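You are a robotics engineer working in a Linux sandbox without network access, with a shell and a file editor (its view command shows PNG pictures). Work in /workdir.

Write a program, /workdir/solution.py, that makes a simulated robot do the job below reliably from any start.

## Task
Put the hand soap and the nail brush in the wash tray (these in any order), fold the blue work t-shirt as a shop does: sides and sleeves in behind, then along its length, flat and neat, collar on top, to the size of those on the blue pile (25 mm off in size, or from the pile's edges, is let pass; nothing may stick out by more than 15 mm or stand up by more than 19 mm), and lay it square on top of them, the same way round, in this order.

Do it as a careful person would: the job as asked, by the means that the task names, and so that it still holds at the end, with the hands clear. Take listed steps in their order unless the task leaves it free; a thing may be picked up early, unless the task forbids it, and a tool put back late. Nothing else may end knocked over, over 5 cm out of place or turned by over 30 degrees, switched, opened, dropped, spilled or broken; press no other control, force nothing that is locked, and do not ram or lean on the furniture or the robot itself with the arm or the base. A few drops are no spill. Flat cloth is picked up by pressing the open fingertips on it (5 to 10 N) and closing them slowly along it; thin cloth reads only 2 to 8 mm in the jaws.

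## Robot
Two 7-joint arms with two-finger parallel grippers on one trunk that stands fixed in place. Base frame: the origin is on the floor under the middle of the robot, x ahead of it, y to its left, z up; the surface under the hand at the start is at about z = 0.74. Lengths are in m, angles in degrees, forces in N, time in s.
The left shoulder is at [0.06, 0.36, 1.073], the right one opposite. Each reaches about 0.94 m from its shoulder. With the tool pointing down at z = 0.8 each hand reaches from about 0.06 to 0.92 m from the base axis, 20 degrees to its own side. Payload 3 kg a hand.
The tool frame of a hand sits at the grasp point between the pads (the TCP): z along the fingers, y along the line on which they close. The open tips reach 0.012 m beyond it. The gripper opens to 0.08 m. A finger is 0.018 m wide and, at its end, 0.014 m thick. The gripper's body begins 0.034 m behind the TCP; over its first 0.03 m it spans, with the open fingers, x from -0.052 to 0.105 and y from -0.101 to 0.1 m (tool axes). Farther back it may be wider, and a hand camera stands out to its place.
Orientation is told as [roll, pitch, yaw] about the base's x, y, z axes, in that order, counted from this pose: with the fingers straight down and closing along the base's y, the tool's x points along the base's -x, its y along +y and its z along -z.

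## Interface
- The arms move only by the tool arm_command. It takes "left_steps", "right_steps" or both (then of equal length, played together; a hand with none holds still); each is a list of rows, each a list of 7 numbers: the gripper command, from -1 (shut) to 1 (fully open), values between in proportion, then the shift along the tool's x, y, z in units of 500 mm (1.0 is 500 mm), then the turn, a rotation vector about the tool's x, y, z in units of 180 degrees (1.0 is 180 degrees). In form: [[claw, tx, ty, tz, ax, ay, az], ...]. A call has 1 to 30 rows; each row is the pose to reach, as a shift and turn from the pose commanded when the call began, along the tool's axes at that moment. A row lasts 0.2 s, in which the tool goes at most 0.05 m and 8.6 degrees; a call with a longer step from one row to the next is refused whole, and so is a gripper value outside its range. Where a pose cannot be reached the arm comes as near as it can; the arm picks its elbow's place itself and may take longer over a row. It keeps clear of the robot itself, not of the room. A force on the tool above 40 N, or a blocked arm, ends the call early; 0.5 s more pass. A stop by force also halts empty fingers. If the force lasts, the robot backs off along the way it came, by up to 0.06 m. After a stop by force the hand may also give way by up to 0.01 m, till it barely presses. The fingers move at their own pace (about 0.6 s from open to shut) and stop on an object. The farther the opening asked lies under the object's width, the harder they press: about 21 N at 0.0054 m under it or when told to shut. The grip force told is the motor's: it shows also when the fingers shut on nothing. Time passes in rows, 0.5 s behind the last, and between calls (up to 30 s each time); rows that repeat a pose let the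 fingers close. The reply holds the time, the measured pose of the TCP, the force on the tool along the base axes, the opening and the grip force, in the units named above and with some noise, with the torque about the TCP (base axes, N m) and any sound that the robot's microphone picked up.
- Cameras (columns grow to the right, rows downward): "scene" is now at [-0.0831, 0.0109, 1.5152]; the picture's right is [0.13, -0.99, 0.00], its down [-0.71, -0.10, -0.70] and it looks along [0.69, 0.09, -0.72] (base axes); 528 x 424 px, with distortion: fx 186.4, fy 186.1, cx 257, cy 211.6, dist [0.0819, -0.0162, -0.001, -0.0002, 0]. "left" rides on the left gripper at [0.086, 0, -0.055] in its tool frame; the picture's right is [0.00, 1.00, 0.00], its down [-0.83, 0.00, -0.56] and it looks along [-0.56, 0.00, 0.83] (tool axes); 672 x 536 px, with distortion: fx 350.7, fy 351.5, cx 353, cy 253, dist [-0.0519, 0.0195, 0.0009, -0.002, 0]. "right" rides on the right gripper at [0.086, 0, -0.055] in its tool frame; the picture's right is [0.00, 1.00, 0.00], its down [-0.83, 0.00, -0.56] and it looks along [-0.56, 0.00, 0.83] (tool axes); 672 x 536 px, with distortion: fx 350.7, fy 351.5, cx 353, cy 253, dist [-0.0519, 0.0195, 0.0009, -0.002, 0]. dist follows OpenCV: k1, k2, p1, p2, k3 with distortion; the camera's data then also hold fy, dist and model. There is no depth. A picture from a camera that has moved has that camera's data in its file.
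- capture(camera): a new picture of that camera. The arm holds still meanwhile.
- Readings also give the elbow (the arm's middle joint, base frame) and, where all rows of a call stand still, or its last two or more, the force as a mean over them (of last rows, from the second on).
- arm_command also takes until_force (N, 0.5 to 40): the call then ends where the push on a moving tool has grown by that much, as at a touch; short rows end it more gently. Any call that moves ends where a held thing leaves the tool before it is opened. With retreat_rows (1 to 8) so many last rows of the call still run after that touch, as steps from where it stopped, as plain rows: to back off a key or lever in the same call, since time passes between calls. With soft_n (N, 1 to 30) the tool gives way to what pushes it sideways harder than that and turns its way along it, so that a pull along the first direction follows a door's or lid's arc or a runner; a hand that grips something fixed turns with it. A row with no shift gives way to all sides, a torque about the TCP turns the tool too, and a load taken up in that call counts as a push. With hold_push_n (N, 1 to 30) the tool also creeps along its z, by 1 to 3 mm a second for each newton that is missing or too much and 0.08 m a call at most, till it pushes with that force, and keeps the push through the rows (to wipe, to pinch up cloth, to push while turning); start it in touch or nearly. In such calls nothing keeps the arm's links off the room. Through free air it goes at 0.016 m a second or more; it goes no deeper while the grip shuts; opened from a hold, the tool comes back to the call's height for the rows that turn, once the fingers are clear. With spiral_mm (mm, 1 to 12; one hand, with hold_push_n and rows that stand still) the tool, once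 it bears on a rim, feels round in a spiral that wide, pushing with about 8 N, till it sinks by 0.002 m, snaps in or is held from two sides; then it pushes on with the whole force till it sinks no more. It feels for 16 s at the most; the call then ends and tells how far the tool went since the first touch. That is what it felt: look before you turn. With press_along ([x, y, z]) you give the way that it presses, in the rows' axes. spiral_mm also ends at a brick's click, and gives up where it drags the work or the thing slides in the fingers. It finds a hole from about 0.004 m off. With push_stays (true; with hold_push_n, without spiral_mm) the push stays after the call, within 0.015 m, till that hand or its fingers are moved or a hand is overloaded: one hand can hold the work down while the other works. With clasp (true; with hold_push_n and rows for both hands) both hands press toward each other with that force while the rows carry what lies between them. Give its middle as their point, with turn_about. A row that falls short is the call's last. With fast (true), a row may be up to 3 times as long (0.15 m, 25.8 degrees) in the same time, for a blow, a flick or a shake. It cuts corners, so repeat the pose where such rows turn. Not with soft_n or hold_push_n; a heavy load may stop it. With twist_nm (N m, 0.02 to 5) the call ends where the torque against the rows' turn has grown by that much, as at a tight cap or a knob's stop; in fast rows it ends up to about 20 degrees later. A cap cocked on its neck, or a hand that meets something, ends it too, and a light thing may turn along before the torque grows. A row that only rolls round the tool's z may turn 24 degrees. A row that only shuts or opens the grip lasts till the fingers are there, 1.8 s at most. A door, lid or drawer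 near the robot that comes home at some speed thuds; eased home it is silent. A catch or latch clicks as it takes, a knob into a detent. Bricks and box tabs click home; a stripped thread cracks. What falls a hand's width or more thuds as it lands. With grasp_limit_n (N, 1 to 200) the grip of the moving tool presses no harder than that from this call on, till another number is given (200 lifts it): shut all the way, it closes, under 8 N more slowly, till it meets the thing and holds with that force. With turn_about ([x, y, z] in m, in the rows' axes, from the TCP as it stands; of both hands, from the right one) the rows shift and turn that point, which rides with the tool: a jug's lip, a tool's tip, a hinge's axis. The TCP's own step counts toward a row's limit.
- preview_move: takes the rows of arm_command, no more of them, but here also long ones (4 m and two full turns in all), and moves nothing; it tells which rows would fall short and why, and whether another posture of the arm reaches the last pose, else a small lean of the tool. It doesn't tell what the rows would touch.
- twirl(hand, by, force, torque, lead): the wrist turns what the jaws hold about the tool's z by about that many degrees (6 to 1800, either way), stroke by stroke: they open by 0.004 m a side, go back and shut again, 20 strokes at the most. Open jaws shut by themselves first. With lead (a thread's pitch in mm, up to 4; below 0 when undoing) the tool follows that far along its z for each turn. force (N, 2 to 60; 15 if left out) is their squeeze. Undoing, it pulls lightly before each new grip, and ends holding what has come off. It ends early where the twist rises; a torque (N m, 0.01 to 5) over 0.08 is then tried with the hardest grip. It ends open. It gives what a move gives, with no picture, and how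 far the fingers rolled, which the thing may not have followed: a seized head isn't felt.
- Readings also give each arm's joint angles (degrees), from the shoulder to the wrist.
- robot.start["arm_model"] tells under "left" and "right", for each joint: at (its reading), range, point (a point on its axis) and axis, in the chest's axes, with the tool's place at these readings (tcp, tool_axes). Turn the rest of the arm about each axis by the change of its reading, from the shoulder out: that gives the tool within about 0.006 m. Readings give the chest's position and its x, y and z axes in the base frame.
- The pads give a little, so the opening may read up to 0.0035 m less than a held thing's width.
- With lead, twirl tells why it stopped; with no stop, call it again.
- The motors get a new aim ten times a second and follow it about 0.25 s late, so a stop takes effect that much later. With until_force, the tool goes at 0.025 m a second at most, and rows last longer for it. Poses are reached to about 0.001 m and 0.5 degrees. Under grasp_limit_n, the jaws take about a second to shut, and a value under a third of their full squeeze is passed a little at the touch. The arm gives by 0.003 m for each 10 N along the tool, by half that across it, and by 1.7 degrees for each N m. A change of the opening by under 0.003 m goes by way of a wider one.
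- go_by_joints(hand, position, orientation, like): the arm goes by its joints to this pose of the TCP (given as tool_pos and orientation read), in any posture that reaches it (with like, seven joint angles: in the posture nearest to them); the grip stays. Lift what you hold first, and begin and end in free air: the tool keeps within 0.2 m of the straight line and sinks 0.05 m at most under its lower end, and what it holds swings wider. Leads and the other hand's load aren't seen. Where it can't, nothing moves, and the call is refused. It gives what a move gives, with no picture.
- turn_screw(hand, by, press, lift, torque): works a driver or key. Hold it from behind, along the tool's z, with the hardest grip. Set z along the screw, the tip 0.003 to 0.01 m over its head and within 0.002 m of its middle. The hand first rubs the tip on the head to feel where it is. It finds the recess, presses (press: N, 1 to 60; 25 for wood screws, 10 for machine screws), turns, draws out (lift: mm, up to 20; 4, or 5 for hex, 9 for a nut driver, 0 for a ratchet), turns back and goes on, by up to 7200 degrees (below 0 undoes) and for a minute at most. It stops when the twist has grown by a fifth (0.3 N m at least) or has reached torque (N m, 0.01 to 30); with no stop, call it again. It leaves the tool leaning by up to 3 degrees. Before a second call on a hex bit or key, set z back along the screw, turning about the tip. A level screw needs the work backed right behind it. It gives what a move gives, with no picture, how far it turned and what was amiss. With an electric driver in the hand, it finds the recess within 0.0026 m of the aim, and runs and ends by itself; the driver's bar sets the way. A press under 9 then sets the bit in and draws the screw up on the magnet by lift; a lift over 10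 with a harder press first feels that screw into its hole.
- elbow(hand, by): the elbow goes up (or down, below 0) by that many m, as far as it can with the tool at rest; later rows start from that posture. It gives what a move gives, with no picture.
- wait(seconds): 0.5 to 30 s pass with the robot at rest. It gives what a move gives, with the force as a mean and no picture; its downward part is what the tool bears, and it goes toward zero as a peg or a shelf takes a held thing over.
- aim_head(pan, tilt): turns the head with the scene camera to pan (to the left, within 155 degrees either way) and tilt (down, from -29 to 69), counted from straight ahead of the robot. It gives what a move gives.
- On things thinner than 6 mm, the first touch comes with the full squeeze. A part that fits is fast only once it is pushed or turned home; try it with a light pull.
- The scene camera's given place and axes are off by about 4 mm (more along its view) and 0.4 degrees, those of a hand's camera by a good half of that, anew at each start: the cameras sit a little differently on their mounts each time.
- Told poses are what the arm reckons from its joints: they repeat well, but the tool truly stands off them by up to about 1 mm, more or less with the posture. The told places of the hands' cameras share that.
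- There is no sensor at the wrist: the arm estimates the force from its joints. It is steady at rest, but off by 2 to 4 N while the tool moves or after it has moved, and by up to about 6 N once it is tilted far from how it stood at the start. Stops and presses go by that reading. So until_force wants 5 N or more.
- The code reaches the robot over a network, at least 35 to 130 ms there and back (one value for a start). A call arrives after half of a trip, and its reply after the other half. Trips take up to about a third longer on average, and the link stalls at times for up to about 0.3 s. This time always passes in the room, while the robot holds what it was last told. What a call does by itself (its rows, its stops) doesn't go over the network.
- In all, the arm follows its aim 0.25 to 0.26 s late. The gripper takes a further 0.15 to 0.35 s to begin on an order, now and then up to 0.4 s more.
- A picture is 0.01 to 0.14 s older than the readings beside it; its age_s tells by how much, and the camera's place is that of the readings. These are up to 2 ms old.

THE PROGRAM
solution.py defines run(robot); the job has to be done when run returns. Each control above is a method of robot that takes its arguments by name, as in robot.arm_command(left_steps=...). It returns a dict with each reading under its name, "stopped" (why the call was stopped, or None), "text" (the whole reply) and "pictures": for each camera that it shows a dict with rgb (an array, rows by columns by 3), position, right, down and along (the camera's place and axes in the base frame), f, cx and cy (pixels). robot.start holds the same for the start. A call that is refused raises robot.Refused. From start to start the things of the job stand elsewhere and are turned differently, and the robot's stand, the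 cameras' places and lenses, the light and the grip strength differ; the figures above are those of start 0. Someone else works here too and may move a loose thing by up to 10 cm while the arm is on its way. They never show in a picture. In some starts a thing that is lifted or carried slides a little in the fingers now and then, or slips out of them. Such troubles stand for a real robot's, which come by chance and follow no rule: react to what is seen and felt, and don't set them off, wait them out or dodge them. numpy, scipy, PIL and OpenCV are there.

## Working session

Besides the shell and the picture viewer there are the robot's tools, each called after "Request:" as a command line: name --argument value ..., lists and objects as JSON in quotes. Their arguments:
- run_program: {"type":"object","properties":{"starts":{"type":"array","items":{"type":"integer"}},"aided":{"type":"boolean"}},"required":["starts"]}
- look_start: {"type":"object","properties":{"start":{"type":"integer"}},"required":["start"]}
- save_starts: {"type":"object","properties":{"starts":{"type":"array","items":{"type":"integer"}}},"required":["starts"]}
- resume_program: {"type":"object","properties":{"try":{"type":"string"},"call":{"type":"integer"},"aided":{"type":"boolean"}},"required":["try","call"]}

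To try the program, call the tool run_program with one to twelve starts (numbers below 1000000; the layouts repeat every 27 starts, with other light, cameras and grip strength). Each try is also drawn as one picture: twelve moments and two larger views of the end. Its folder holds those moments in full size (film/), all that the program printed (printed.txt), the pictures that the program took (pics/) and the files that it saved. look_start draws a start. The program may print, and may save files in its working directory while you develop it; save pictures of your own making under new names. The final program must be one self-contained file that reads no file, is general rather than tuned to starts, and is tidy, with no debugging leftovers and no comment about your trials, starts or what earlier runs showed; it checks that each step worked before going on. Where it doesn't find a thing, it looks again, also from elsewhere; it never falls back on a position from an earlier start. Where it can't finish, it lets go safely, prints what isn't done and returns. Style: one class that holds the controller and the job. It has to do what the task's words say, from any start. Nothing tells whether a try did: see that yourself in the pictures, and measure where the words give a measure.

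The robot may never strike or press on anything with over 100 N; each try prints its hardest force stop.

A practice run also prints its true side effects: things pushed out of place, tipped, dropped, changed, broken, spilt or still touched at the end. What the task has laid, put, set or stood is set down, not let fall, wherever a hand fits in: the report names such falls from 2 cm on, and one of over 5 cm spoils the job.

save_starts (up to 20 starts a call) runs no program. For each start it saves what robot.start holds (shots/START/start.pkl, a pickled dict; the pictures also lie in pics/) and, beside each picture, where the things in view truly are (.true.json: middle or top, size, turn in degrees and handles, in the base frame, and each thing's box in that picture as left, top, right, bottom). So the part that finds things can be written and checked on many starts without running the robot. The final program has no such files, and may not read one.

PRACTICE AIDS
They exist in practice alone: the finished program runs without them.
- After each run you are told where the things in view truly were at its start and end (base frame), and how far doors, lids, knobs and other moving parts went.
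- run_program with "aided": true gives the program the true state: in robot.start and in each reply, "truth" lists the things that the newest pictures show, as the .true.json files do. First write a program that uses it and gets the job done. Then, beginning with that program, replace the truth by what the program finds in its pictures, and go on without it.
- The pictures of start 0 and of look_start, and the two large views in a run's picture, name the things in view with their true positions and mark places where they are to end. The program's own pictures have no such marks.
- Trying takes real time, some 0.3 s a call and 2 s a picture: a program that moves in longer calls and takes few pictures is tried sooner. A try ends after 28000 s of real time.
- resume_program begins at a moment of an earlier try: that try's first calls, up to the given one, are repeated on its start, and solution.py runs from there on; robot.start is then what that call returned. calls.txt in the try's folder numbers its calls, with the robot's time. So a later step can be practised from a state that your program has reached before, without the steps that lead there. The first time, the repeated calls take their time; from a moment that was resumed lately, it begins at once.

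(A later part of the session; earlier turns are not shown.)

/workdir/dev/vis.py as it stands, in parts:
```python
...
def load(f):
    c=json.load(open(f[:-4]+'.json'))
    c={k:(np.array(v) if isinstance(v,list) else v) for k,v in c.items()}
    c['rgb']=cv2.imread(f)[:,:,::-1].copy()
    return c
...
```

View /workdir/tmp/a.png

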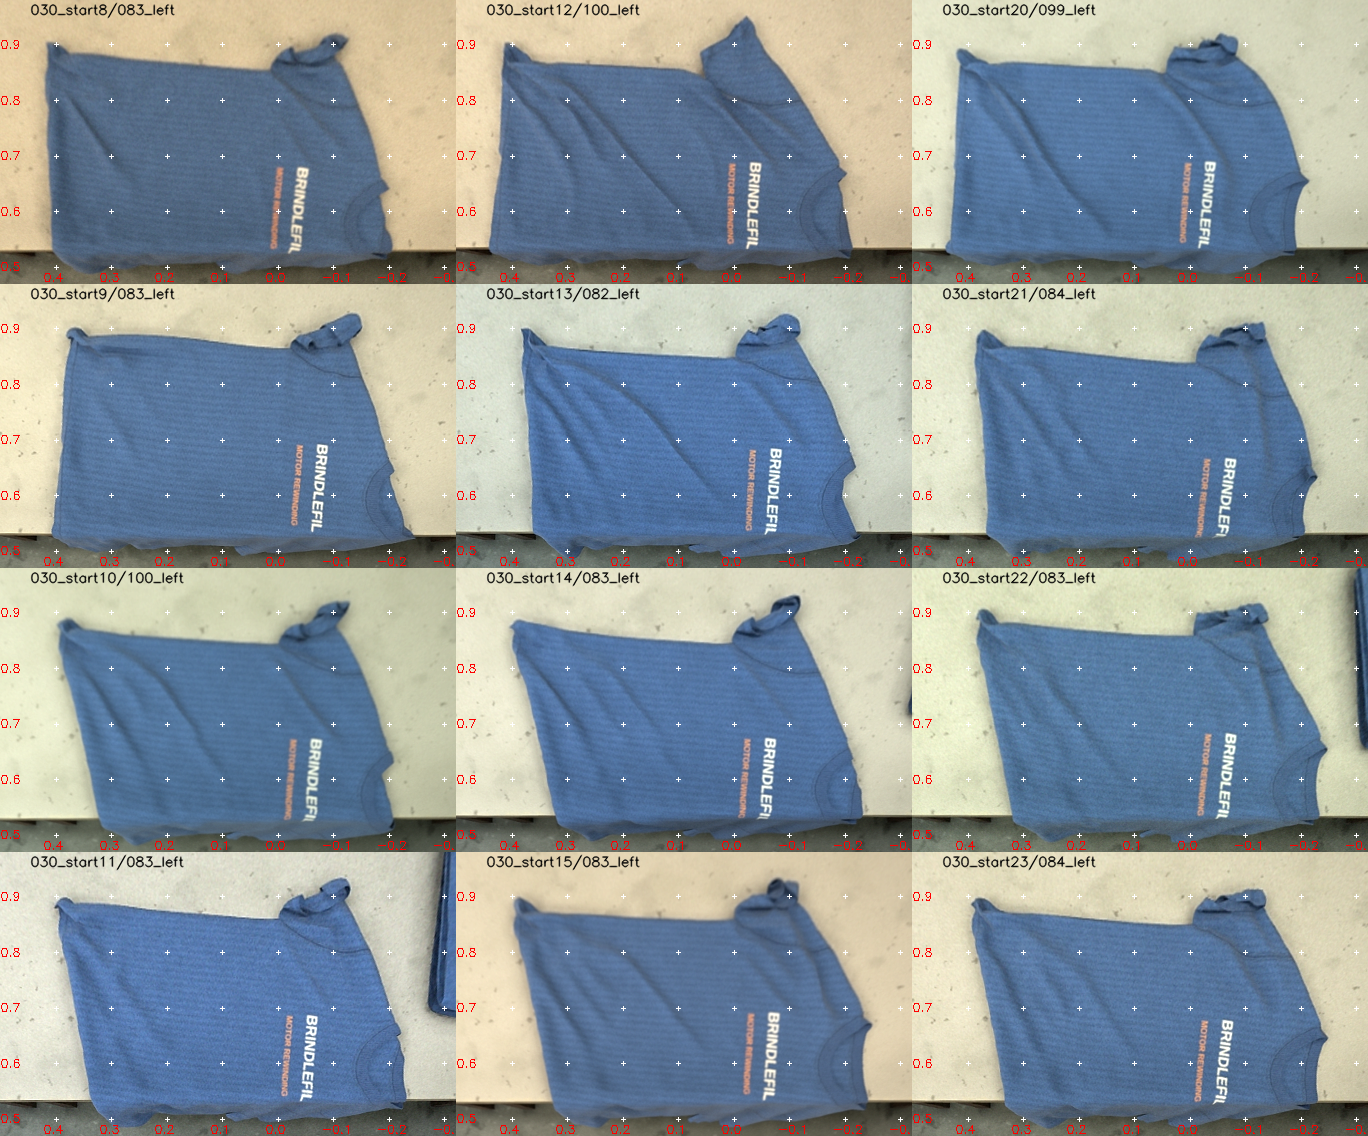

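View /workdir/tmp/b.png

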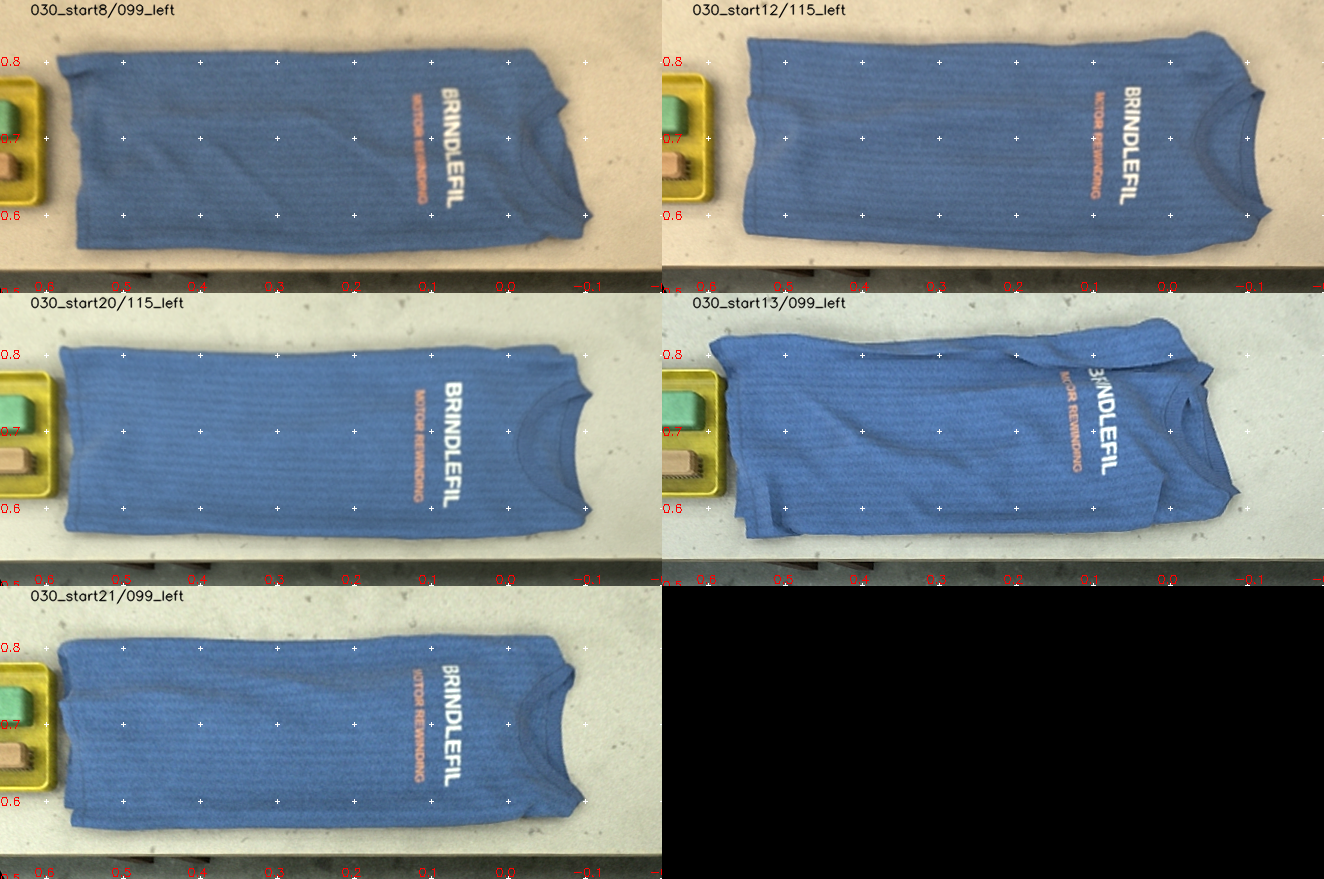

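```bash
cd /workdir; cat > dev/t4.py <<'EOF'
import sys,re,ast,numpy as np
for d in sys.argv[1:]:
    L=open(d+'/log.txt').read(); a=L.index('take_hem_corner>pinch'); L=L[a:L.index('FOLDLINE')]
    out=[]; hands={}
    for l in L.split('\n'):
        m=re.match(r'\s+([lr]) \[(.*?)\] .* F (\[.*?\])',l)
        if m: hands[m[1]]=(np.array(m[2].split(),float),ast.literal_eval(m[3]))
        if ' pic scene' in l:
            t=ast.literal_eval(l[l.index('{'):]); c=np.array(t['own_corners']); n=np.array(t['neck'])
            H,S=hands['l'][0],hands['r'][0]; e=(S-H)/np.linalg.norm(S-H)
            out.append('dip%3.0f neck %.2f hem %5.2f T%.1f'%(np.degrees(np.arcsin(-e[2])),(n-H)@e,(c[1]-H)@e,(hands['r'][1][1]-hands['l'][1][1])/2))
    print(d[-7:],' | '.join(out))
EOF
python dev/t4.py runs/030_start{8,12,20,9,13,21,10,14,22,11,15,23}; for s in 8 12 20 13 21; do awk '/FOLDLINE/{p=1} p' runs/030_start$s/log.txt | grep -A2 -E "pinch>grip|lead>sweep" | grep -o "op.*" | cut -c1-40| tr '\n' ' '; echo; done
```

```text
_start8 dip -7 neck 0.43 hem -0.08 T2.0 | dip 24 neck 0.54 hem  0.20 T2.3 | dip -2 neck 0.49 hem -0.05 T1.1 | dip -0 neck 0.59 hem  0.01 T2.8
start12 dip -7 neck 0.44 hem -0.08 T4.2 | dip 24 neck 0.54 hem  0.20 T2.5 | dip -2 neck 0.49 hem -0.08 T2.9 | dip -0 neck 0.60 hem -0.04 T2.8
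start20 dip -7 neck 0.48 hem -0.09 T2.0 | dip 24 neck 0.54 hem  0.15 T1.3 | dip -2 neck 0.50 hem -0.08 T2.1 | dip -0 neck 0.58 hem -0.05 T2.1
_start9 dip -7 neck 0.42 hem -0.09 T2.8 | dip 26 neck 0.56 hem  0.18 T2.3 | dip -2 neck 0.48 hem -0.08 T1.7 | dip -0 neck 0.55 hem -0.04 T2.1
start13 dip -7 neck 0.44 hem -0.10 T1.8 | dip 26 neck 0.57 hem  0.19 T0.3 | dip -2 neck 0.49 hem -0.06 T1.1 | dip -0 neck 0.55 hem  0.03 T1.1
start21 dip -7 neck 0.44 hem -0.10 T2.0 | dip 26 neck 0.56 hem  0.21 T1.2 | dip -2 neck 0.50 hem -0.04 T1.2 | dip -0 neck 0.56 hem  0.04 T2.0
start10 dip -7 neck 0.37 hem -0.08 T0.7 | dip 31 neck 0.58 hem  0.23 T1.4 | dip 14 neck 0.52 hem  0.12 T1.1 | dip -0 neck 0.53 hem  0.15 T0.2
start14 dip -7 neck 0.43 hem -0.08 T0.8 | dip 31 neck 0.58 hem  0.23 T1.7 | dip 14 neck 0.55 hem  0.12 T1.3 | dip -0 neck 0.59 hem  0.15 T0.8
start22 dip -7 neck 0.41 hem -0.10 T2.2 | dip 31 neck 0.58 hem  0.22 T1.2 | dip 14 neck 0.55 hem  0.12 T2.4 | dip -0 neck 0.58 hem  0.15 T1.9
start11 dip -7 neck 0.41 hem -0.10 T1.6 | dip 31 neck 0.56 hem  0.19 T1.2 | dip  7 neck 0.53 hem  0.03 T3.0 | dip -0 neck 0.60 hem  0.12 T1.1
start15 dip -7 neck 0.42 hem -0.10 T1.8 | dip 30 neck 0.58 hem  0.23 T1.9 | dip  7 neck 0.53 hem  0.06 T2.1 | dip -0 neck 0.60 hem  0.13 T1.2
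start23 dip -7 neck 0.46 hem -0.10 T1.2 | dip 31 neck 0.58 hem  0.19 T0.3 | dip  7 neck 0.53 hem  0.05 T1.2 | dip -0 neck 0.59 hem  0.13 T1.3
op 0.0043 F [0.7, 1.8, 5.2]  op 0.0049 F [-1.3, 0.0, 5.3]  op 0.0041 F [0.1, -4.1, -0.1]  op 0.0049 F [-0.2, 4.6, -2.1]  op 0.0041 F [1.0, -3.4, -0.1]  op 0.0049 F [-1.6, 5.8, -1.8]  op 0.0041 F [0.7, -3.3, 1.5]  op 0.0049 F [-2.7, 6.0, 1.6]  OFF [-0.00 
op 0.0046 F [-1.4, -2.2, 4.8]  op 0.0043 F [-1.4, -1.1, 5.0]  op 0.0046 F [0.5, -6.0, 1.1]  op 0.0041 F [0.1, 3.1, -0.4]  op 0.0046 F [1.1, -5.5, 1.2]  op 0.0041 F [0.0, 3.3, 0.3]  op 0.0046 F [-2.4, -4.3, -0.2]  op 0.0041 F [0.3, 2.1, 1.4]  
op 0.0042 F [0.4, -0.4, 5.5]  op 0.0062 F [-1.2, -0.6, 2.7]  op 0.0042 F [-0.3, -0.6, -0.6]  op 0.006 F [1.6, 1.1, 0.3]  op 0.0042 F [0.9, 0.2, 0.3]  op 0.006 F [0.7, 0.6, -1.4]  op 0.0042 F [1.7, -0.4, -0.1]  op 0.006 F [0.5, -0.6, 0.4]  
op 0.0043 F [-0.4, -0.1, 7.0]  op 0.0038 F [-0.2, -0.1, 5.0]  op 0.0043 F [-0.1, -8.5, -0.1]  op 0.0038 F [0.7, 9.5, 0.1]  OFF [-0.002 op 0.0043 F [0.5, -8.7, 0.5]  op 0.0038 F [1.5, 9.4, -0.9]  OFF [-0.00 op 0.0043 F [-0.7, -7.9, 1.2]  op 0.0038 F [0.0, 8.1, 0.7]  OFF [-0.001 
op 0.007 F [-2.9, -1.0, 9.1]  OFF [ 0.00 op 0.0061 F [0.8, -2.8, -0.1]  op 0.0049 F [-1.5, 4.4, 2.5]  op 0.0061 F [0.1, -3.1, 1.2]  op 0.0049 F [0.3, 3.2, 2.9]  op 0.0064 F [0.5, -2.6, 1.3]  op 0.0049 F [-3.1, 3.8, 3.3]  
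```

```bash
cd /workdir; python - <<'EOF'
import json,glob
for f in sorted(glob.glob('shots/0/pics/*.true.json'))[:1]+sorted(glob.glob('runs/029_start25/pics/*true*'))[-2:]:
    d=json.load(open(f)); print(f)
    for t in (d['things'] if isinstance(d,dict) else d):
        if 'shirt' in t['name'] or 'pile' in t['name']: print('  ',json.dumps(t)[:700])
    if isinstance(d,dict): print({k:v for k,v in d.items() if k!='things'})
EOF
ls shots/0 shots/0/pics; cat runs/029_start25/printed.txt | tail -5; awk '/MISFIT/{p=1} p' runs/029_start4/log.txt | grep -v " pic \| q " | cut -c1-170 | head -150
```

```text
shots/0/pics/000_left.true.json
   {"name": "blue work t-shirt", "centre": [0.768, -0.025, 0.764], "corners": [[0.797, -0.212, 0.749], [0.835, 0.141, 0.783], [0.605, 0.129, 0.742], [0.745, -0.239, 0.753]], "top_z": 0.812, "own_corners": [[0.737, 0.151, 0.75], [0.764, 0.064, 0.741], [0.823, 0.102, 0.741], [0.798, 0.022, 0.784]], "lies_open": 0.22, "neck": [0.762, 0.011, 0.776], "box": [3, 250, 290, 415]}
   {"name": "folded blue t-shirt", "centre": [0.803, -0.542, 0.769], "size": [0.286, 0.372, 0.02], "yaw": -97.0, "tilt": 0, "foot_top_z": [0.76, 0.779]}
   {"name": "folded blue t-shirt", "centre": [0.807, -0.555, 0.749], "size": [0.286, 0.372, 0.02], "yaw": -99.0, "tilt": 0, "foot_top_z": [0.736, 0.762]}
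{'time_s': 0.0}
shots/0:
pics
start.pkl

shots/0/pics:
000_left.json
000_left.png
000_left.true.json
000_right.json
000_right.png
000_right.true.json
000_scene.json
000_scene.png
000_scene.true.json
strip [  0.694  -0.14  -89.127   0.707   0.261]
misfit (array([0.003, 0.011, 0.013, 0.006]), array([0.004, 0.011, 0.003, 0.026]))
   MISFIT (array([0.008, 0.018, 0.008, 0.001]), array([0.007, 0.019, 0.003, 0.018]))
#159 t=334.6 r=1465 return_pile>shove  
      r [ 0.648 -0.171  0.783] [116.   6. -12.] op 0.08 F [0.2, 3.7, 0.0] 
      l [0.501 0.522 1.08 ] [-45.   0.   0.] op 0.0264 F [-0.8, -0.5, -1.7] 
#160 t=336.4 r=1469 return_pile>shove {'until_force': 8} 
      r [ 0.648 -0.172  0.754] [116.   6. -13.] op 0.08 F [-0.4, 2.6, 3.2] 
#161 t=337.9 r=1483 return_pile>shove  STOP stopped in row 4 (right hand): the force on the tool passed its limit 
      r [ 0.659 -0.19   0.754] [116.   6. -12.] op 0.08 F [0.9, 2.6, 2.2]  OFF [-0.12   0.205 -0.001 29.776  6.966  1.591]
        TEXT right joints allow a turn about the tool's z of: [250.0, -120.0] | stops so far: 8, the hardest at 40 N | stopped in row 4 (right hand): the force on the too
#162 t=339.5 r=1496 return_pile>shove  
      r [ 0.651 -0.175  0.838] [116.   6. -12.] op 0.08 F [-0.9, 2.4, 0.1] 
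#163 t=343.9 r=1500 view_pile>look_over  
      r [ 0.446 -0.36   1.25 ] [-0.  0. -0.] op 0.08 F [0.1, 2.7, 0.2] 
   spot pile [ 0.658 -0.369 23.806  0.36   0.33 ]
#165 t=349.8 r=1507 return_pile>shove  
      r [ 0.654 -0.155  0.785] [114.   6. -13.] op 0.08 F [0.8, 1.7, -0.1] 
      l [0.501 0.522 1.08 ] [-45.   0.   0.] op 0.0264 F [0.5, 0.9, -2.4] 
#166 t=351.6 r=1509 return_pile>shove {'until_force': 8} 
      r [ 0.653 -0.155  0.755] [114.   6. -13.] op 0.08 F [-0.2, 2.7, 1.0] 
#167 t=353.4 r=1527 return_pile>shove  STOP stopped in row 7 (right hand): the force on the tool passed its limit 
      r [ 0.691 -0.205  0.756] [108.   4. -13.] op 0.08 F [-0.6, 2.7, 0.1]  OFF [-0.091  0.162  0.001 22.064  5.22   0.664]
        TEXT right joints allow a turn about the tool's z of: [240.0, -120.0] | stops so far: 9, the hardest at 40 N | stopped in row 7 (right hand): the force on the too
#168 t=355.1 r=1539 return_pile>shove  
      r [ 0.685 -0.191  0.841] [108.   4. -13.] op 0.08 F [1.3, 1.8, -0.1] 
#169 t=359.3 r=1544 view_pile>look_over  
      r [ 0.487 -0.4    1.251] [ 0.  0. -0.] op 0.08 F [0.2, 1.3, -0.1] 
   spot pile [ 0.658 -0.387 15.945  0.356  0.333]
#171 t=365.0 r=1552 return_pile>shove  
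      r [ 0.667 -0.177  0.786] [106.   4. -13.] op 0.08 F [0.6, 3.9, 0.8] 
      l [0.501 0.522 1.08 ] [-45.   0.   0.] op 0.0264 F [0.5, 0.0, -1.9] 
#172 t=366.8 r=1554 return_pile>shove {'until_force': 8} 
      r [ 0.667 -0.177  0.756] [106.   4. -13.] op 0.08 F [-0.4, 2.2, -0.6] 
#173 t=369.2 r=1580 return_pile>shove  STOP stopped in row 9 (right hand): the force on the tool passed its limit 
      r [ 0.716 -0.272  0.756] [ 96.   1. -14.] op 0.08 F [-1.0, 2.4, 1.2]  OFF [-0.035  0.092  0.     9.739  2.095 -0.077]
        TEXT right joints allow a turn about the tool's z of: [230.0, -120.0] | stops so far: 10, the hardest at 40 N | stopped in row 9 (right hand): the force on the to
#174 t=370.8 r=1590 return_pile>shove  
      r [ 0.712 -0.258  0.84 ] [ 96.   1. -14.] op 0.08 F [-0.7, 2.9, -2.1] 
#175 t=374.6 r=1593 view_pile>look_over  
      r [ 0.501 -0.463  1.249] [1. 0. 0.] op 0.08 F [0.5, 2.7, 0.0] 
   spot pile [ 0.654 -0.435  0.     0.353  0.331]
#177 t=379.7 r=1600 return_pile>shove  
      r [ 0.671 -0.238  0.786] [ 90.   0. -14.] op 0.08 F [1.7, 3.9, 2.0] 
      l [0.501 0.522 1.08 ] [-45.   0.   0.] op 0.0264 F [0.3, 0.5, -2.5] 
#178 t=381.5 r=1601 return_pile>shove {'until_force': 8} 
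      r [ 0.671 -0.237  0.755] [ 90.   0. -14.] op 0.08 F [-0.2, 1.8, -1.6] 
#179 t=384.1 r=1632 return_pile>shove  
      r [ 0.68  -0.361  0.755] [ 87.  -0. -14.] op 0.08 F [-0.9, 5.4, -0.5] 
#180 t=385.8 r=1644 return_pile>shove  
      r [ 0.679 -0.345  0.839] [ 87.  -0. -14.] op 0.08 F [0.6, 3.6, -0.9] 
#181 t=389.4 r=1647 view_pile>look_over  
      r [ 0.461 -0.54   1.249] [0. 0. 0.] op 0.08 F [1.6, 2.1, 0.3] 
   spot pile [ 0.646 -0.518 -5.194  0.357  0.331]
#183 t=394.3 r=1654 return_pile>shove  
      r [ 0.619 -0.318  0.785] [ 85.  -1. -14.] op 0.08 F [0.2, 2.0, -0.4] 
      l [0.501 0.522 1.08 ] [-45.   0.   0.] op 0.0264 F [-0.6, 0.8, -2.0] 
#184 t=396.1 r=1656 return_pile>shove {'until_force': 8} 
      r [ 0.619 -0.318  0.755] [ 85.  -1. -14.] op 0.08 F [-0.6, 1.5, 0.9] 
#185 t=397.7 r=1664 return_pile>shove  
      r [ 0.611 -0.357  0.755] [ 87.  -1. -14.] op 0.08 F [0.3, 3.0, 0.8] 
#186 t=399.4 r=1675 return_pile>shove  
      r [ 0.612 -0.341  0.839] [ 87.  -0. -14.] op 0.08 F [0.6, 3.4, -1.3] 
#187 t=403.0 r=1677 view_pile>look_over  
      r [ 0.439 -0.539  1.249] [0. 0. 0.] op 0.08 F [1.0, 3.6, 0.3] 
   spot pile [ 0.647 -0.519 -4.764  0.36   0.331]
#189 t=407.9 r=1684 return_pile>shove  
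      r [ 0.628 -0.32   0.786] [ 86.  -1. -14.] op 0.08 F [-0.2, 2.8, 3.1] 
      l [0.501 0.522 1.08 ] [-45.   0.   0.] op 0.0264 F [-0.1, 1.2, -2.1] 
#190 t=409.7 r=1686 return_pile>shove {'until_force': 8} 
      r [ 0.629 -0.32   0.756] [ 86.  -1. -14.] op 0.08 F [-0.2, 3.0, 0.4] 
#191 t=411.1 r=1693 return_pile>shove  
      r [ 0.622 -0.358  0.755] [ 87.  -1. -14.] op 0.08 F [-0.4, 3.4, 0.0] 
#192 t=412.8 r=1707 return_pile>shove  
      r [ 0.623 -0.342  0.839] [ 87.  -1. -14.] op 0.08 F [0.7, 3.0, 0.7] 
#193 t=416.4 r=1711 view_pile>look_over  
      r [ 0.44  -0.538  1.249] [ 0.  0. -0.] op 0.08 F [0.4, 2.2, -0.1] 
   spot pile [ 0.645 -0.518 -5.711  0.358  0.332]
#195 t=421.3 r=1718 return_pile>shove  
      r [ 0.606 -0.315  0.785] [ 85.  -1. -14.] op 0.08 F [-0.8, 2.5, -1.1] 
      l [0.501 0.522 1.08 ] [-45.   0.   0.] op 0.0264 F [0.4, -0.5, -2.1] 
#196 t=423.1 r=1720 return_pile>shove {'until_force': 8} 
      r [ 0.606 -0.315  0.755] [ 85.  -1. -14.] op 0.08 F [0.4, 3.8, -0.4] 
#197 t=424.8 r=1726 return_pile>shove  
      r [ 0.597 -0.355  0.755] [ 87.  -0. -14.] op 0.08 F [0.3, 2.5, 0.2] 
#198 t=426.4 r=1731 return_pile>shove  
      r [ 0.598 -0.34   0.839] [ 87.  -0. -14.] op 0.08 F [1.1, 3.3, 0.0] 
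#199 t=430.0 r=1736 view_pile>look_over  
      r [ 0.439 -0.539  1.249] [0. 0. 0.] op 0.08 F [0.3, 2.9, 0.0] 
   spot pile [ 0.647 -0.52  -4.399  0.361  0.33 ]
#201 t=434.9 r=1743 return_pile>shove  
      r [ 0.637 -0.321  0.785] [ 86.  -1. -14.] op 0.08 F [-0.6, 3.6, 1.3] 
      l [0.501 0.522 1.08 ] [-45.   0.   0.] op 0.0264 F [0.2, -1.2, -2.5] 
#202 t=436.7 r=1745 return_pile>shove {'until_force': 8} 
      r [ 0.637 -0.322  0.755] [ 86.  -1. -14.] op 0.08 F [-2.9, 2.3, 1.0] 
#203 t=438.2 r=1753 return_pile>shove  
      r [ 0.632 -0.358  0.755] [ 87.  -1. -14.] op 0.08 F [2.0, 3.0, -0.9] 
#204 t=439.8 r=1764 return_pile>shove  
      r [ 0.633 -0.344  0.839] [ 87.  -1. -14.] op 0.08 F [0.0, 2.9, 0.1] 
#205 t=443.4 r=1767 view_pile>look_over  
      r [ 0.442 -0.537  1.249] [ 0. -0.  0.] op 0.08 F [0.0, 2.1, 0.5] 
   spot pile [ 0.642 -0.514 -8.13   0.355  0.334]
Traceback (most recent call last):
  File "solution.py", line 865, in wrapped
    step()
    ~~~~^^
  File "solution.py", line 531, in return_pile
    raise RuntimeError("the pile does not slide back")
RuntimeError: the pile does not slide back

#208 t=445.2 r=1771 put_down>grip  
      l [0.501 0.522 1.08 ] [-45.   0.   0.] op 0.08 F [-0.1, 0.3, -1.8] 
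      r [ 0.443 -0.537  1.249] [ 0. -0.  0.] op 0.08 F [-0.4, 2.6, 1.0] 
#209 t=448.6 r=1775 slide_tray>shove  
      l [0.697 0.76  0.785] [-90.  -0.   0.] op 0.08 F [-1.0, 0.6, -0.5] 
      r [ 0.5   -0.523  1.079] [ 0. -0.  0.] op 0.08 F [0.5, 2.0, 1.7] 
#210 t=450.4 r=1777 slide_tray>shove {'until_force': 8} 
      l [0.697 0.76  0.755] [-90.  -0.   0.] op 0.08 F [-1.1, 1.0, -2.0] 
#211 t=455.3 r=1782 slide_tray>shove  
      l [0.695 0.408 0.755] [-90.  -0.   0.] op 0.08 F [-0.5, 2.0, -2.3] 
#212 t=456.9 r=1783 slide_tray>shove  
      l [0.695 0.423 0.839] [-90.  -0.   0.] op 0.08 F [-0.6, 0.3, -2.2] 
#213 t=459.3 r=1786 <lambda>>slide_tray  
      l [0.635 0.33  1.   ] [-45.   0.   0.] op 0.08 F [-1.3, 0.6, -2.3] 
      true pile [0.655, -0.509, 0.769] -3.0
   spot wash tray [0.693 0.331 0.    0.159 0.139]
#215 t=462.2 r=1789 wrapped>stand_clear  
      l [0.55 0.36 1.25] [-0.  0.  0.] op 0.08 F [-0.4, 1.6, -2.8] 
      r [ 0.549 -0.361  1.249] [0. 0. 0.] op 0.08 F [0.6, 1.6, -0.6] 
#216 t=464.4 r=1790 inspect>look_over  
      r [ 0.441 -0.515  1.248] [0. 0. 0.] op 0.08 F [1.3, 2.7, 1.1] 
#219 t=470.3 r=1799 guarded>inspect  
      r [ 0.501 -0.601  1.099] [0. 0. 0.] op 0.08 F [0.3, 2.4, 1.0] 
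      l [ 0.716 -0.155  0.849] [-90.  -0. -50.] op 0.08 F [-1.4, -2.2, -1.5]  OFF [-0.004 -0.001 -0.001 -0.346 -0.375  0.201]
      true pile [0.655, -0.509, 0.769] -3.0
```

```bash
cd /workdir; cat > dev/t5.py <<'EOF'
import sys,re,ast,numpy as np
np.set_printoptions(suppress=True,precision=3,linewidth=200)
for d in sys.argv[1:]:
    print(d); L=open(d+'/log.txt').read().split('\n'); pile=None; prev=None; true=None
    for i,l in enumerate(L):
        m=re.search(r'spot pile \[(.*)\]',l)
        if m: pile=np.array(m[1].split(),float)
        m=re.search(r'true pile \[([\d.-]+), ([\d.-]+), [\d.]+\] ([\d.-]+)',l)
        if m: true=np.array(m.groups(),float)
        m=re.match(r'\s+r \[(.*?)\] \[(.*?)\] .* F (\[.*?\])',l)
        if m and L[i-1].startswith('#'):
            p=np.array(m[1].split(),float); h=L[i-1]
            if ('_pile>shove' in h or 'drag_pile' in h) and prev is not None and prev[2]<0.79 and p[2]<0.79 and (np.linalg.norm(p[:2]-prev[:2])>0.006 or 'STOP' in h):
                print('  ',h.split()[0],h.split()[3][:22].ljust(22),'pile',pile[:3].round(2),'from',prev,'by',(p-prev)[:2],'STOP' if 'STOP' in h else '',m[3])
            prev=p
EOF
python dev/t5.py runs/029_start{1,4,25,26}
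```

```text
runs/029_start1
   #83 fetch_pile>drag_pile   pile [ 0.8  -0.42  0.  ] from [ 0.784 -0.417  0.789] by [-0.144 -0.04 ]  [8.6, 0.7, 13.6]
   #89 fetch_pile>shove       pile [ 0.66 -0.46  0.  ] from [ 0.78  -0.629  0.756] by [0.029 0.182]  [-0.4, -2.5, 1.9]
   #118 return_pile>shove      pile [ 0.64 -0.36 26.56] from [ 0.675 -0.154  0.754] by [ 0.034 -0.042] STOP [-0.6, 0.3, 2.2]
   #124 return_pile>shove      pile [ 0.66 -0.39 21.91] from [ 0.717 -0.171  0.756] by [ 0.043 -0.058]  [0.5, 2.4, -0.8]
   #130 return_pile>shove      pile [ 0.66 -0.41 13.  ] from [ 0.44  -0.417  0.755] by [0.165 0.066]  [-2.3, -1.7, -0.8]
   #136 return_pile>shove      pile [ 0.8  -0.39  4.46] from [ 0.827 -0.208  0.757] by [ 0.009 -0.048]  [-0.9, 1.7, 2.7]
runs/029_start4
   #111 fetch_pile>drag_pile   pile [ 0.78 -0.54 -4.09] from [ 0.76  -0.543  0.789] by [-0.12   0.069]  [5.6, -1.5, 20.2]
   #117 fetch_pile>shove       pile [ 0.66 -0.48 -3.69] from [ 0.764 -0.653  0.754] by [0.041 0.206]  [-0.6, 2.3, 1.8]
   #161 return_pile>shove      pile [ 0.65 -0.36 26.56] from [ 0.648 -0.172  0.754] by [ 0.011 -0.018] STOP [0.9, 2.6, 2.2]
   #167 return_pile>shove      pile [ 0.66 -0.37 23.81] from [ 0.653 -0.155  0.755] by [ 0.038 -0.05 ] STOP [-0.6, 2.7, 0.1]
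   #173 return_pile>shove      pile [ 0.66 -0.39 15.94] from [ 0.667 -0.177  0.756] by [ 0.049 -0.095] STOP [-1.0, 2.4, 1.2]
   #179 return_pile>shove      pile [ 0.65 -0.44  0.  ] from [ 0.671 -0.237  0.755] by [ 0.009 -0.124]  [-0.9, 5.4, -0.5]
   #185 return_pile>shove      pile [ 0.65 -0.52 -5.19] from [ 0.619 -0.318  0.755] by [-0.008 -0.039]  [0.3, 3.0, 0.8]
   #191 return_pile>shove      pile [ 0.65 -0.52 -4.76] from [ 0.629 -0.32   0.756] by [-0.007 -0.038]  [-0.4, 3.4, 0.0]
   #197 return_pile>shove      pile [ 0.64 -0.52 -5.71] from [ 0.606 -0.315  0.755] by [-0.009 -0.04 ]  [0.3, 2.5, 0.2]
   #203 return_pile>shove      pile [ 0.65 -0.52 -4.4 ] from [ 0.637 -0.322  0.755] by [-0.005 -0.036]  [2.0, 3.0, -0.9]
runs/029_start25
   #86 fetch_pile>drag_pile   pile [ 0.84 -0.42 13.13] from [ 0.817 -0.423  0.789] by [-0.183  0.017]  [10.3, 1.0, 15.6]
   #92 fetch_pile>shove       pile [ 0.65 -0.4  14.04] from [ 0.798 -0.54   0.756] by [-0.002  0.09 ]  [0.5, 0.4, 1.7]
   #153 return_pile>shove      pile [ 0.65 -0.36 29.  ] from [ 0.642 -0.175  0.754] by [ 0.012 -0.018] STOP [1.0, 0.5, 0.3]
   #159 return_pile>shove      pile [ 0.66 -0.37 26.56] from [ 0.647 -0.167  0.756] by [ 0.024 -0.031] STOP [0.1, 1.5, 0.4]
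   #165 return_pile>shove      pile [ 0.66 -0.38 25.41] from [ 0.657 -0.176  0.756] by [ 0.073 -0.096]  [-0.4, 3.0, 0.9]
   #171 return_pile>shove      pile [ 0.68 -0.44  9.46] from [ 0.545 -0.272  0.755] by [-0.003 -0.045]  [0.6, 2.2, 0.4]
   #177 return_pile>shove      pile [ 0.68 -0.44 11.31] from [ 0.469 -0.488  0.755] by [0.172 0.031]  [-0.5, 0.3, 0.0]
runs/029_start26
   #83 fetch_pile>drag_pile   pile [ 0.78 -0.55 20.38] from [ 0.757 -0.556  0.789] by [-0.145  0.199]  [6.7, -9.5, 14.3]
   #106 return_pile>shove      pile [ 0.63 -0.35 18.43] from [ 0.572 -0.188  0.756] by [ 0.035 -0.107] STOP [-0.5, -1.4, -1.2]
   #112 return_pile>shove      pile [ 0.68 -0.44 22.25] from [ 0.609 -0.261  0.756] by [ 0.062 -0.144]  [-2.8, -0.5, -1.5]
   #118 return_pile>shove      pile [ 0.73 -0.55 22.17] from [ 0.521 -0.615  0.756] by [0.06 0.03]  [-2.2, -2.2, -0.5]
```

```bash
cd /workdir; grep -h STOP runs/029_start{1,4,25,26}/log.txt | cut -c1-130; awk '/#117 /{p=1} /MISFIT/{exit} p' runs/029_start4/log.txt | grep -v " pic " | cut -c1-200 | head -70
```

```text
#10 t=18.9 r=32 stow>carry {'until_force': 6} STOP stopped in row 2 (left hand): the force on the tool changed by as much
#23 t=40.2 r=67 stow>carry {'until_force': 6} STOP stopped in row 2 (right hand): the force on the tool changed by as muc
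#33 t=60.8 r=98 stow>carry {'until_force': 6} STOP stopped in row 2 (left hand): the force on the tool changed by as much
#95 t=192.2 r=960 fetch_pile>drag_pile  STOP stopped in row 4 (right hand): the force on the tool passed its limit 
#118 t=246.8 r=1352 return_pile>shove  STOP stopped in row 6 (right hand): the force on the tool passed its limit 
#13 t=19.4 r=35 stow>carry {'until_force': 6} STOP stopped in row 2 (right hand): the force on the tool changed by as muc
#23 t=40.7 r=67 stow>carry {'until_force': 6} STOP stopped in row 2 (left hand): the force on the tool changed by as much
#36 t=63.6 r=102 stow>carry {'until_force': 6} STOP stopped in row 2 (right hand): the force on the tool changed by as muc
#46 t=84.7 r=137 stow>carry {'until_force': 6} STOP stopped in row 2 (left hand): the force on the tool changed by as much
#95 t=186.0 r=913 fetch_pile>drag_pile  STOP stopped in row 8 (right hand): the force on the tool passed its limit 
#100 t=196.6 r=927 fetch_pile>drag_pile  STOP stopped in row 8 (right hand): the force on the tool passed its limit 
#105 t=207.2 r=943 fetch_pile>drag_pile  STOP stopped in row 8 (right hand): the force on the tool passed its limit 
#122 t=248.1 r=1009 fetch_pile>drag_pile  STOP stopped in row 8 (right hand): the force on the tool passed its limit 
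#127 t=258.5 r=1023 fetch_pile>drag_pile  STOP stopped in row 7 (right hand): the force on the tool passed its limit 
#132 t=268.9 r=1039 fetch_pile>drag_pile  STOP stopped in row 7 (right hand): the force on the tool passed its limit 
#138 t=281.5 r=1059 fetch_pile>drag_pile  STOP stopped in row 5 (right hand): the force on the tool passed its limit 
#161 t=337.9 r=1483 return_pile>shove  STOP stopped in row 4 (right hand): the force on the tool passed its limit 
#167 t=353.4 r=1527 return_pile>shove  STOP stopped in row 7 (right hand): the force on the tool passed its limit 
#173 t=369.2 r=1580 return_pile>shove  STOP stopped in row 9 (right hand): the force on the tool passed its limit 
#10 t=18.8 r=32 stow>carry {'until_force': 6} STOP stopped in row 2 (left hand): the force on the tool changed by as much
#20 t=39.9 r=65 stow>carry {'until_force': 6} STOP stopped in row 2 (left hand): the force on the tool changed by as much
#98 t=204.7 r=1166 fetch_pile>drag_pile  STOP stopped in row 4 (right hand): the force on the tool passed its limit 
#103 t=215.0 r=1179 fetch_pile>drag_pile  STOP stopped in row 8 (right hand): the force on the tool passed its limit 
#108 t=225.2 r=1195 fetch_pile>drag_pile  STOP stopped in row 7 (right hand): the force on the tool passed its limit 
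#113 t=235.5 r=1211 fetch_pile>drag_pile  STOP stopped in row 8 (right hand): the force on the tool passed its limit 
#118 t=245.9 r=1225 fetch_pile>drag_pile  STOP stopped in row 9 (right hand): the force on the tool passed its limit 
#124 t=257.5 r=1245 fetch_pile>drag_pile  STOP stopped in row 3 (right hand): the force on the tool passed its limit 
#130 t=269.9 r=1264 fetch_pile>drag_pile  STOP stopped in row 5 (right hand): the force on the tool passed its limit 
#153 t=324.6 r=1653 return_pile>shove  STOP stopped in row 4 (right hand): the force on the tool passed its limit 
#159 t=340.1 r=1687 return_pile>shove  STOP stopped in row 6 (right hand): the force on the tool passed its limit 
#10 t=19.9 r=57 stow>carry {'until_force': 6} STOP stopped in row 2 (left hand): the force on the tool changed by as much
#23 t=42.4 r=92 stow>carry {'until_force': 6} STOP stopped in row 2 (right hand): the force on the tool changed by as muc
#33 t=63.7 r=125 stow>carry {'until_force': 6} STOP stopped in row 2 (left hand): the force on the tool changed by as much
#106 t=236.5 r=1473 return_pile>shove  STOP stopped in row 9 (right hand): the force on the tool passed its limit 
#117 t=236.5 r=993 fetch_pile>shove  
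      r [ 0.805 -0.447  0.754] [114.  -0.  -0.] op 0.08 F [-0.6, 2.3, 1.8] 
#118 t=238.1 r=995 fetch_pile>shove  
      r [ 0.804 -0.463  0.838] [113.  -0.  -0.] op 0.08 F [-0.5, 1.6, -0.4] 
#119 t=242.3 r=999 view_pile>look_over  
      r [ 0.497 -0.291  1.249] [-0. -0. -0.] op 0.08 F [0.9, 1.5, -0.3] 
   spot pile [ 0.629 -0.352 26.565  0.348  0.274]
#121 t=246.0 r=1005 fetch_pile>drag_pile  
      r [ 0.611 -0.361  0.8  ] [27. 11.  5.] op 0.08 F [-0.2, 2.0, 0.3] 
      l [0.501 0.522 1.079] [-0. -0. -0.] op 0.08 F [0.3, 1.6, -2.9] 
#122 t=248.1 r=1009 fetch_pile>drag_pile  STOP stopped in row 8 (right hand): the force on the tool passed its limit 
      r [ 0.611 -0.361  0.791] [26. 11.  5.] op 0.08 F [-0.8, 2.4, 4.9]  OFF [-0.001 -0.     0.01  -0.065  0.006 -0.012]
        q [-7.6, 28.3, 7.7, 132.4, 12.1, 9.1, -39.5]
        TEXT right joints allow a turn about the tool's z of: [190.0, -230.0] | stops so far: 4, the hardest at 40 N | stopped in row 8 (right hand): the force on the tool passed its limit at 40 N (th
#123 t=249.6 r=1012 fetch_pile>drag_pile  
      r [ 0.61  -0.361  0.859] [27. 11.  5.] op 0.08 F [-1.0, 0.8, -1.2] 
#124 t=252.8 r=1015 view_pile>look_over  
      r [ 0.441 -0.353  1.249] [ 0. -0. -0.] op 0.08 F [0.8, 2.2, 1.1] 
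   spot pile [ 0.627 -0.354 26.565  0.347  0.276]
#126 t=256.5 r=1021 fetch_pile>drag_pile  
      r [ 0.609 -0.363  0.799] [26. 11.  5.] op 0.08 F [0.4, 2.2, 2.1] 
      l [0.501 0.522 1.079] [-0. -0. -0.] op 0.08 F [1.4, 1.7, -2.7] 
#127 t=258.5 r=1023 fetch_pile>drag_pile  STOP stopped in row 7 (right hand): the force on the tool passed its limit 
      r [ 0.609 -0.363  0.792] [26. 11.  5.] op 0.08 F [-1.1, -0.2, 3.7]  OFF [ 0.     0.     0.011 -0.065 -0.083 -0.057]
        q [-6.3, 27.9, 6.6, 132.6, 14.5, 9.4, -41.4]
        TEXT right joints allow a turn about the tool's z of: [190.0, -220.0] | stops so far: 5, the hardest at 40 N | stopped in row 7 (right hand): the force on the tool passed its limit at 40 N (th
#128 t=259.9 r=1026 fetch_pile>drag_pile  
      r [ 0.609 -0.362  0.862] [26. 11.  5.] op 0.08 F [-1.2, 2.1, -0.1] 
#129 t=263.2 r=1030 view_pile>look_over  
      r [ 0.438 -0.354  1.249] [-0.  0.  0.] op 0.08 F [1.6, 0.9, -0.4] 
   spot pile [ 0.626 -0.354 26.565  0.347  0.275]
#131 t=266.9 r=1036 fetch_pile>drag_pile  
      r [ 0.608 -0.362  0.801] [27. 11.  5.] op 0.08 F [1.4, 0.7, 1.3] 
      l [0.501 0.522 1.079] [-0. -0. -0.] op 0.08 F [1.7, 1.4, -2.5] 
#132 t=268.9 r=1039 fetch_pile>drag_pile  STOP stopped in row 7 (right hand): the force on the tool passed its limit 
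      r [ 0.608 -0.363  0.791] [27. 10.  5.] op 0.08 F [-1.1, 1.6, 2.6]  OFF [-0.001 -0.     0.01   0.035 -0.272 -0.128]
        q [-4.9, 27.8, 5.5, 132.6, 16.5, 9.6, -43.0]
        TEXT right joints allow a turn about the tool's z of: [200.0, -220.0] | stops so far: 6, the hardest at 40 N | stopped in row 7 (right hand): the force on the tool passed its limit at 40 N (th
#133 t=270.3 r=1042 fetch_pile>drag_pile  
      r [ 0.608 -0.363  0.861] [27. 11.  5.] op 0.08 F [1.2, 1.6, -1.2] 
#134 t=273.6 r=1045 view_pile>look_over  
      r [ 0.44  -0.354  1.249] [0. 0. 0.] op 0.08 F [0.3, 2.0, -1.7] 
   spot pile [ 0.627 -0.354 26.565  0.347  0.276]
#136 t=277.3 r=1050 fetch_pile>drag_pile  
      r [ 0.609 -0.363  0.8  ] [26. 11.  5.] op 0.08 F [-0.6, 3.0, 1.2] 
      l [0.501 0.522 1.079] [-0. -0. -0.] op 0.08 F [-0.7, 0.8, -3.5] 
#137 t=279.7 r=1055 fetch_pile>drag_pile  
      r [ 0.609 -0.364  0.789] [26. 11.  5.] op 0.08 F [-6.7, -0.1, 22.1]  OFF [ 0.    -0.001  0.008 -0.265  0.025 -0.05 ]
        q [-4.3, 28.4, 5.1, 132.2, 18.4, 9.2, -44.4]
#138 t=281.5 r=1059 fetch_pile>drag_pile  STOP stopped in row 5 (right hand): the force on the tool passed its limit 
      r [ 0.629 -0.372  0.79 ] [26. 11.  5.] op 0.0797 F [-1.9, 2.5, 2.7]  OFF [ 0.     0.001  0.009 -0.165 -0.074 -0.075]
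        q [-4.4, 30.0, 4.1, 128.4, 17.4, 11.6, -44.2]
        TEXT right joints allow a turn about the tool's z of: [190.0, -220.0] | stops so far: 7, the hardest at 40 N | stopped in row 5 (right hand): the force on the tool passed its limit at 40 N (th
#139 t=282.9 r=1063 fetch_pile>drag_pile  
      r [ 0.629 -0.372  0.858] [26. 11.  5.] op 0.08 F [0.7, 1.1, -1.0] 
#140 t=286.2 r=1066 view_pile>look_over  
      r [ 0.447 -0.363  1.248] [-0.  0.  0.] op 0.08 F [0.6, 0.8, 0.0] 
   spot pile [ 0.646 -0.363 26.565  0.347  0.276]
#143 t=294.0 r=1077 fold_and_stack>lift_by_cross_fold  
      l [0.756 0.276 0.906] [-179.  -12.   -0.] op 0.08 F [1.9, 0.5, -1.6] 
      r [ 0.594 -0.027  0.874] [ 1. 24.  1.] op 0.08 F [1.1, 2.0, -0.2] 
#144 t=296.4 r=1079 fold_and_stack>lift_by_cross_fold  
      l [0.756 0.226 0.825] [-179.  -12.   -0.] op 0.08 F [0.1, 0.1, -1.0] 
      r [0.594 0.223 0.825] [ 1. 24.  0.] op 0.08 F [-0.3, 3.0, 0.8] 
#145 t=297.7 r=1086 lift_by_cross_fold>pinch  
      l [0.755 0.225 0.772] [-179.  -12.   -0.] op 0.08 F [-0.8, 0.3, -1.6] 
      r [0.594 0.224 0.771] [ 1. 24.  1.] op 0.08 F [0.0, 4.3, 1.0] 
#146 t=298.9 r=1102 lift_by_cross_fold>pinch  
      l [0.756 0.226 0.758] [-179.  -12.   -0.] op 0.08 F [-1.6, 1.6, 4.6] 
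      r [0.594 0.224 0.759] [ 1. 24.  0.] op 0.08 F [-2.4, 1.0, 9.4] 
```

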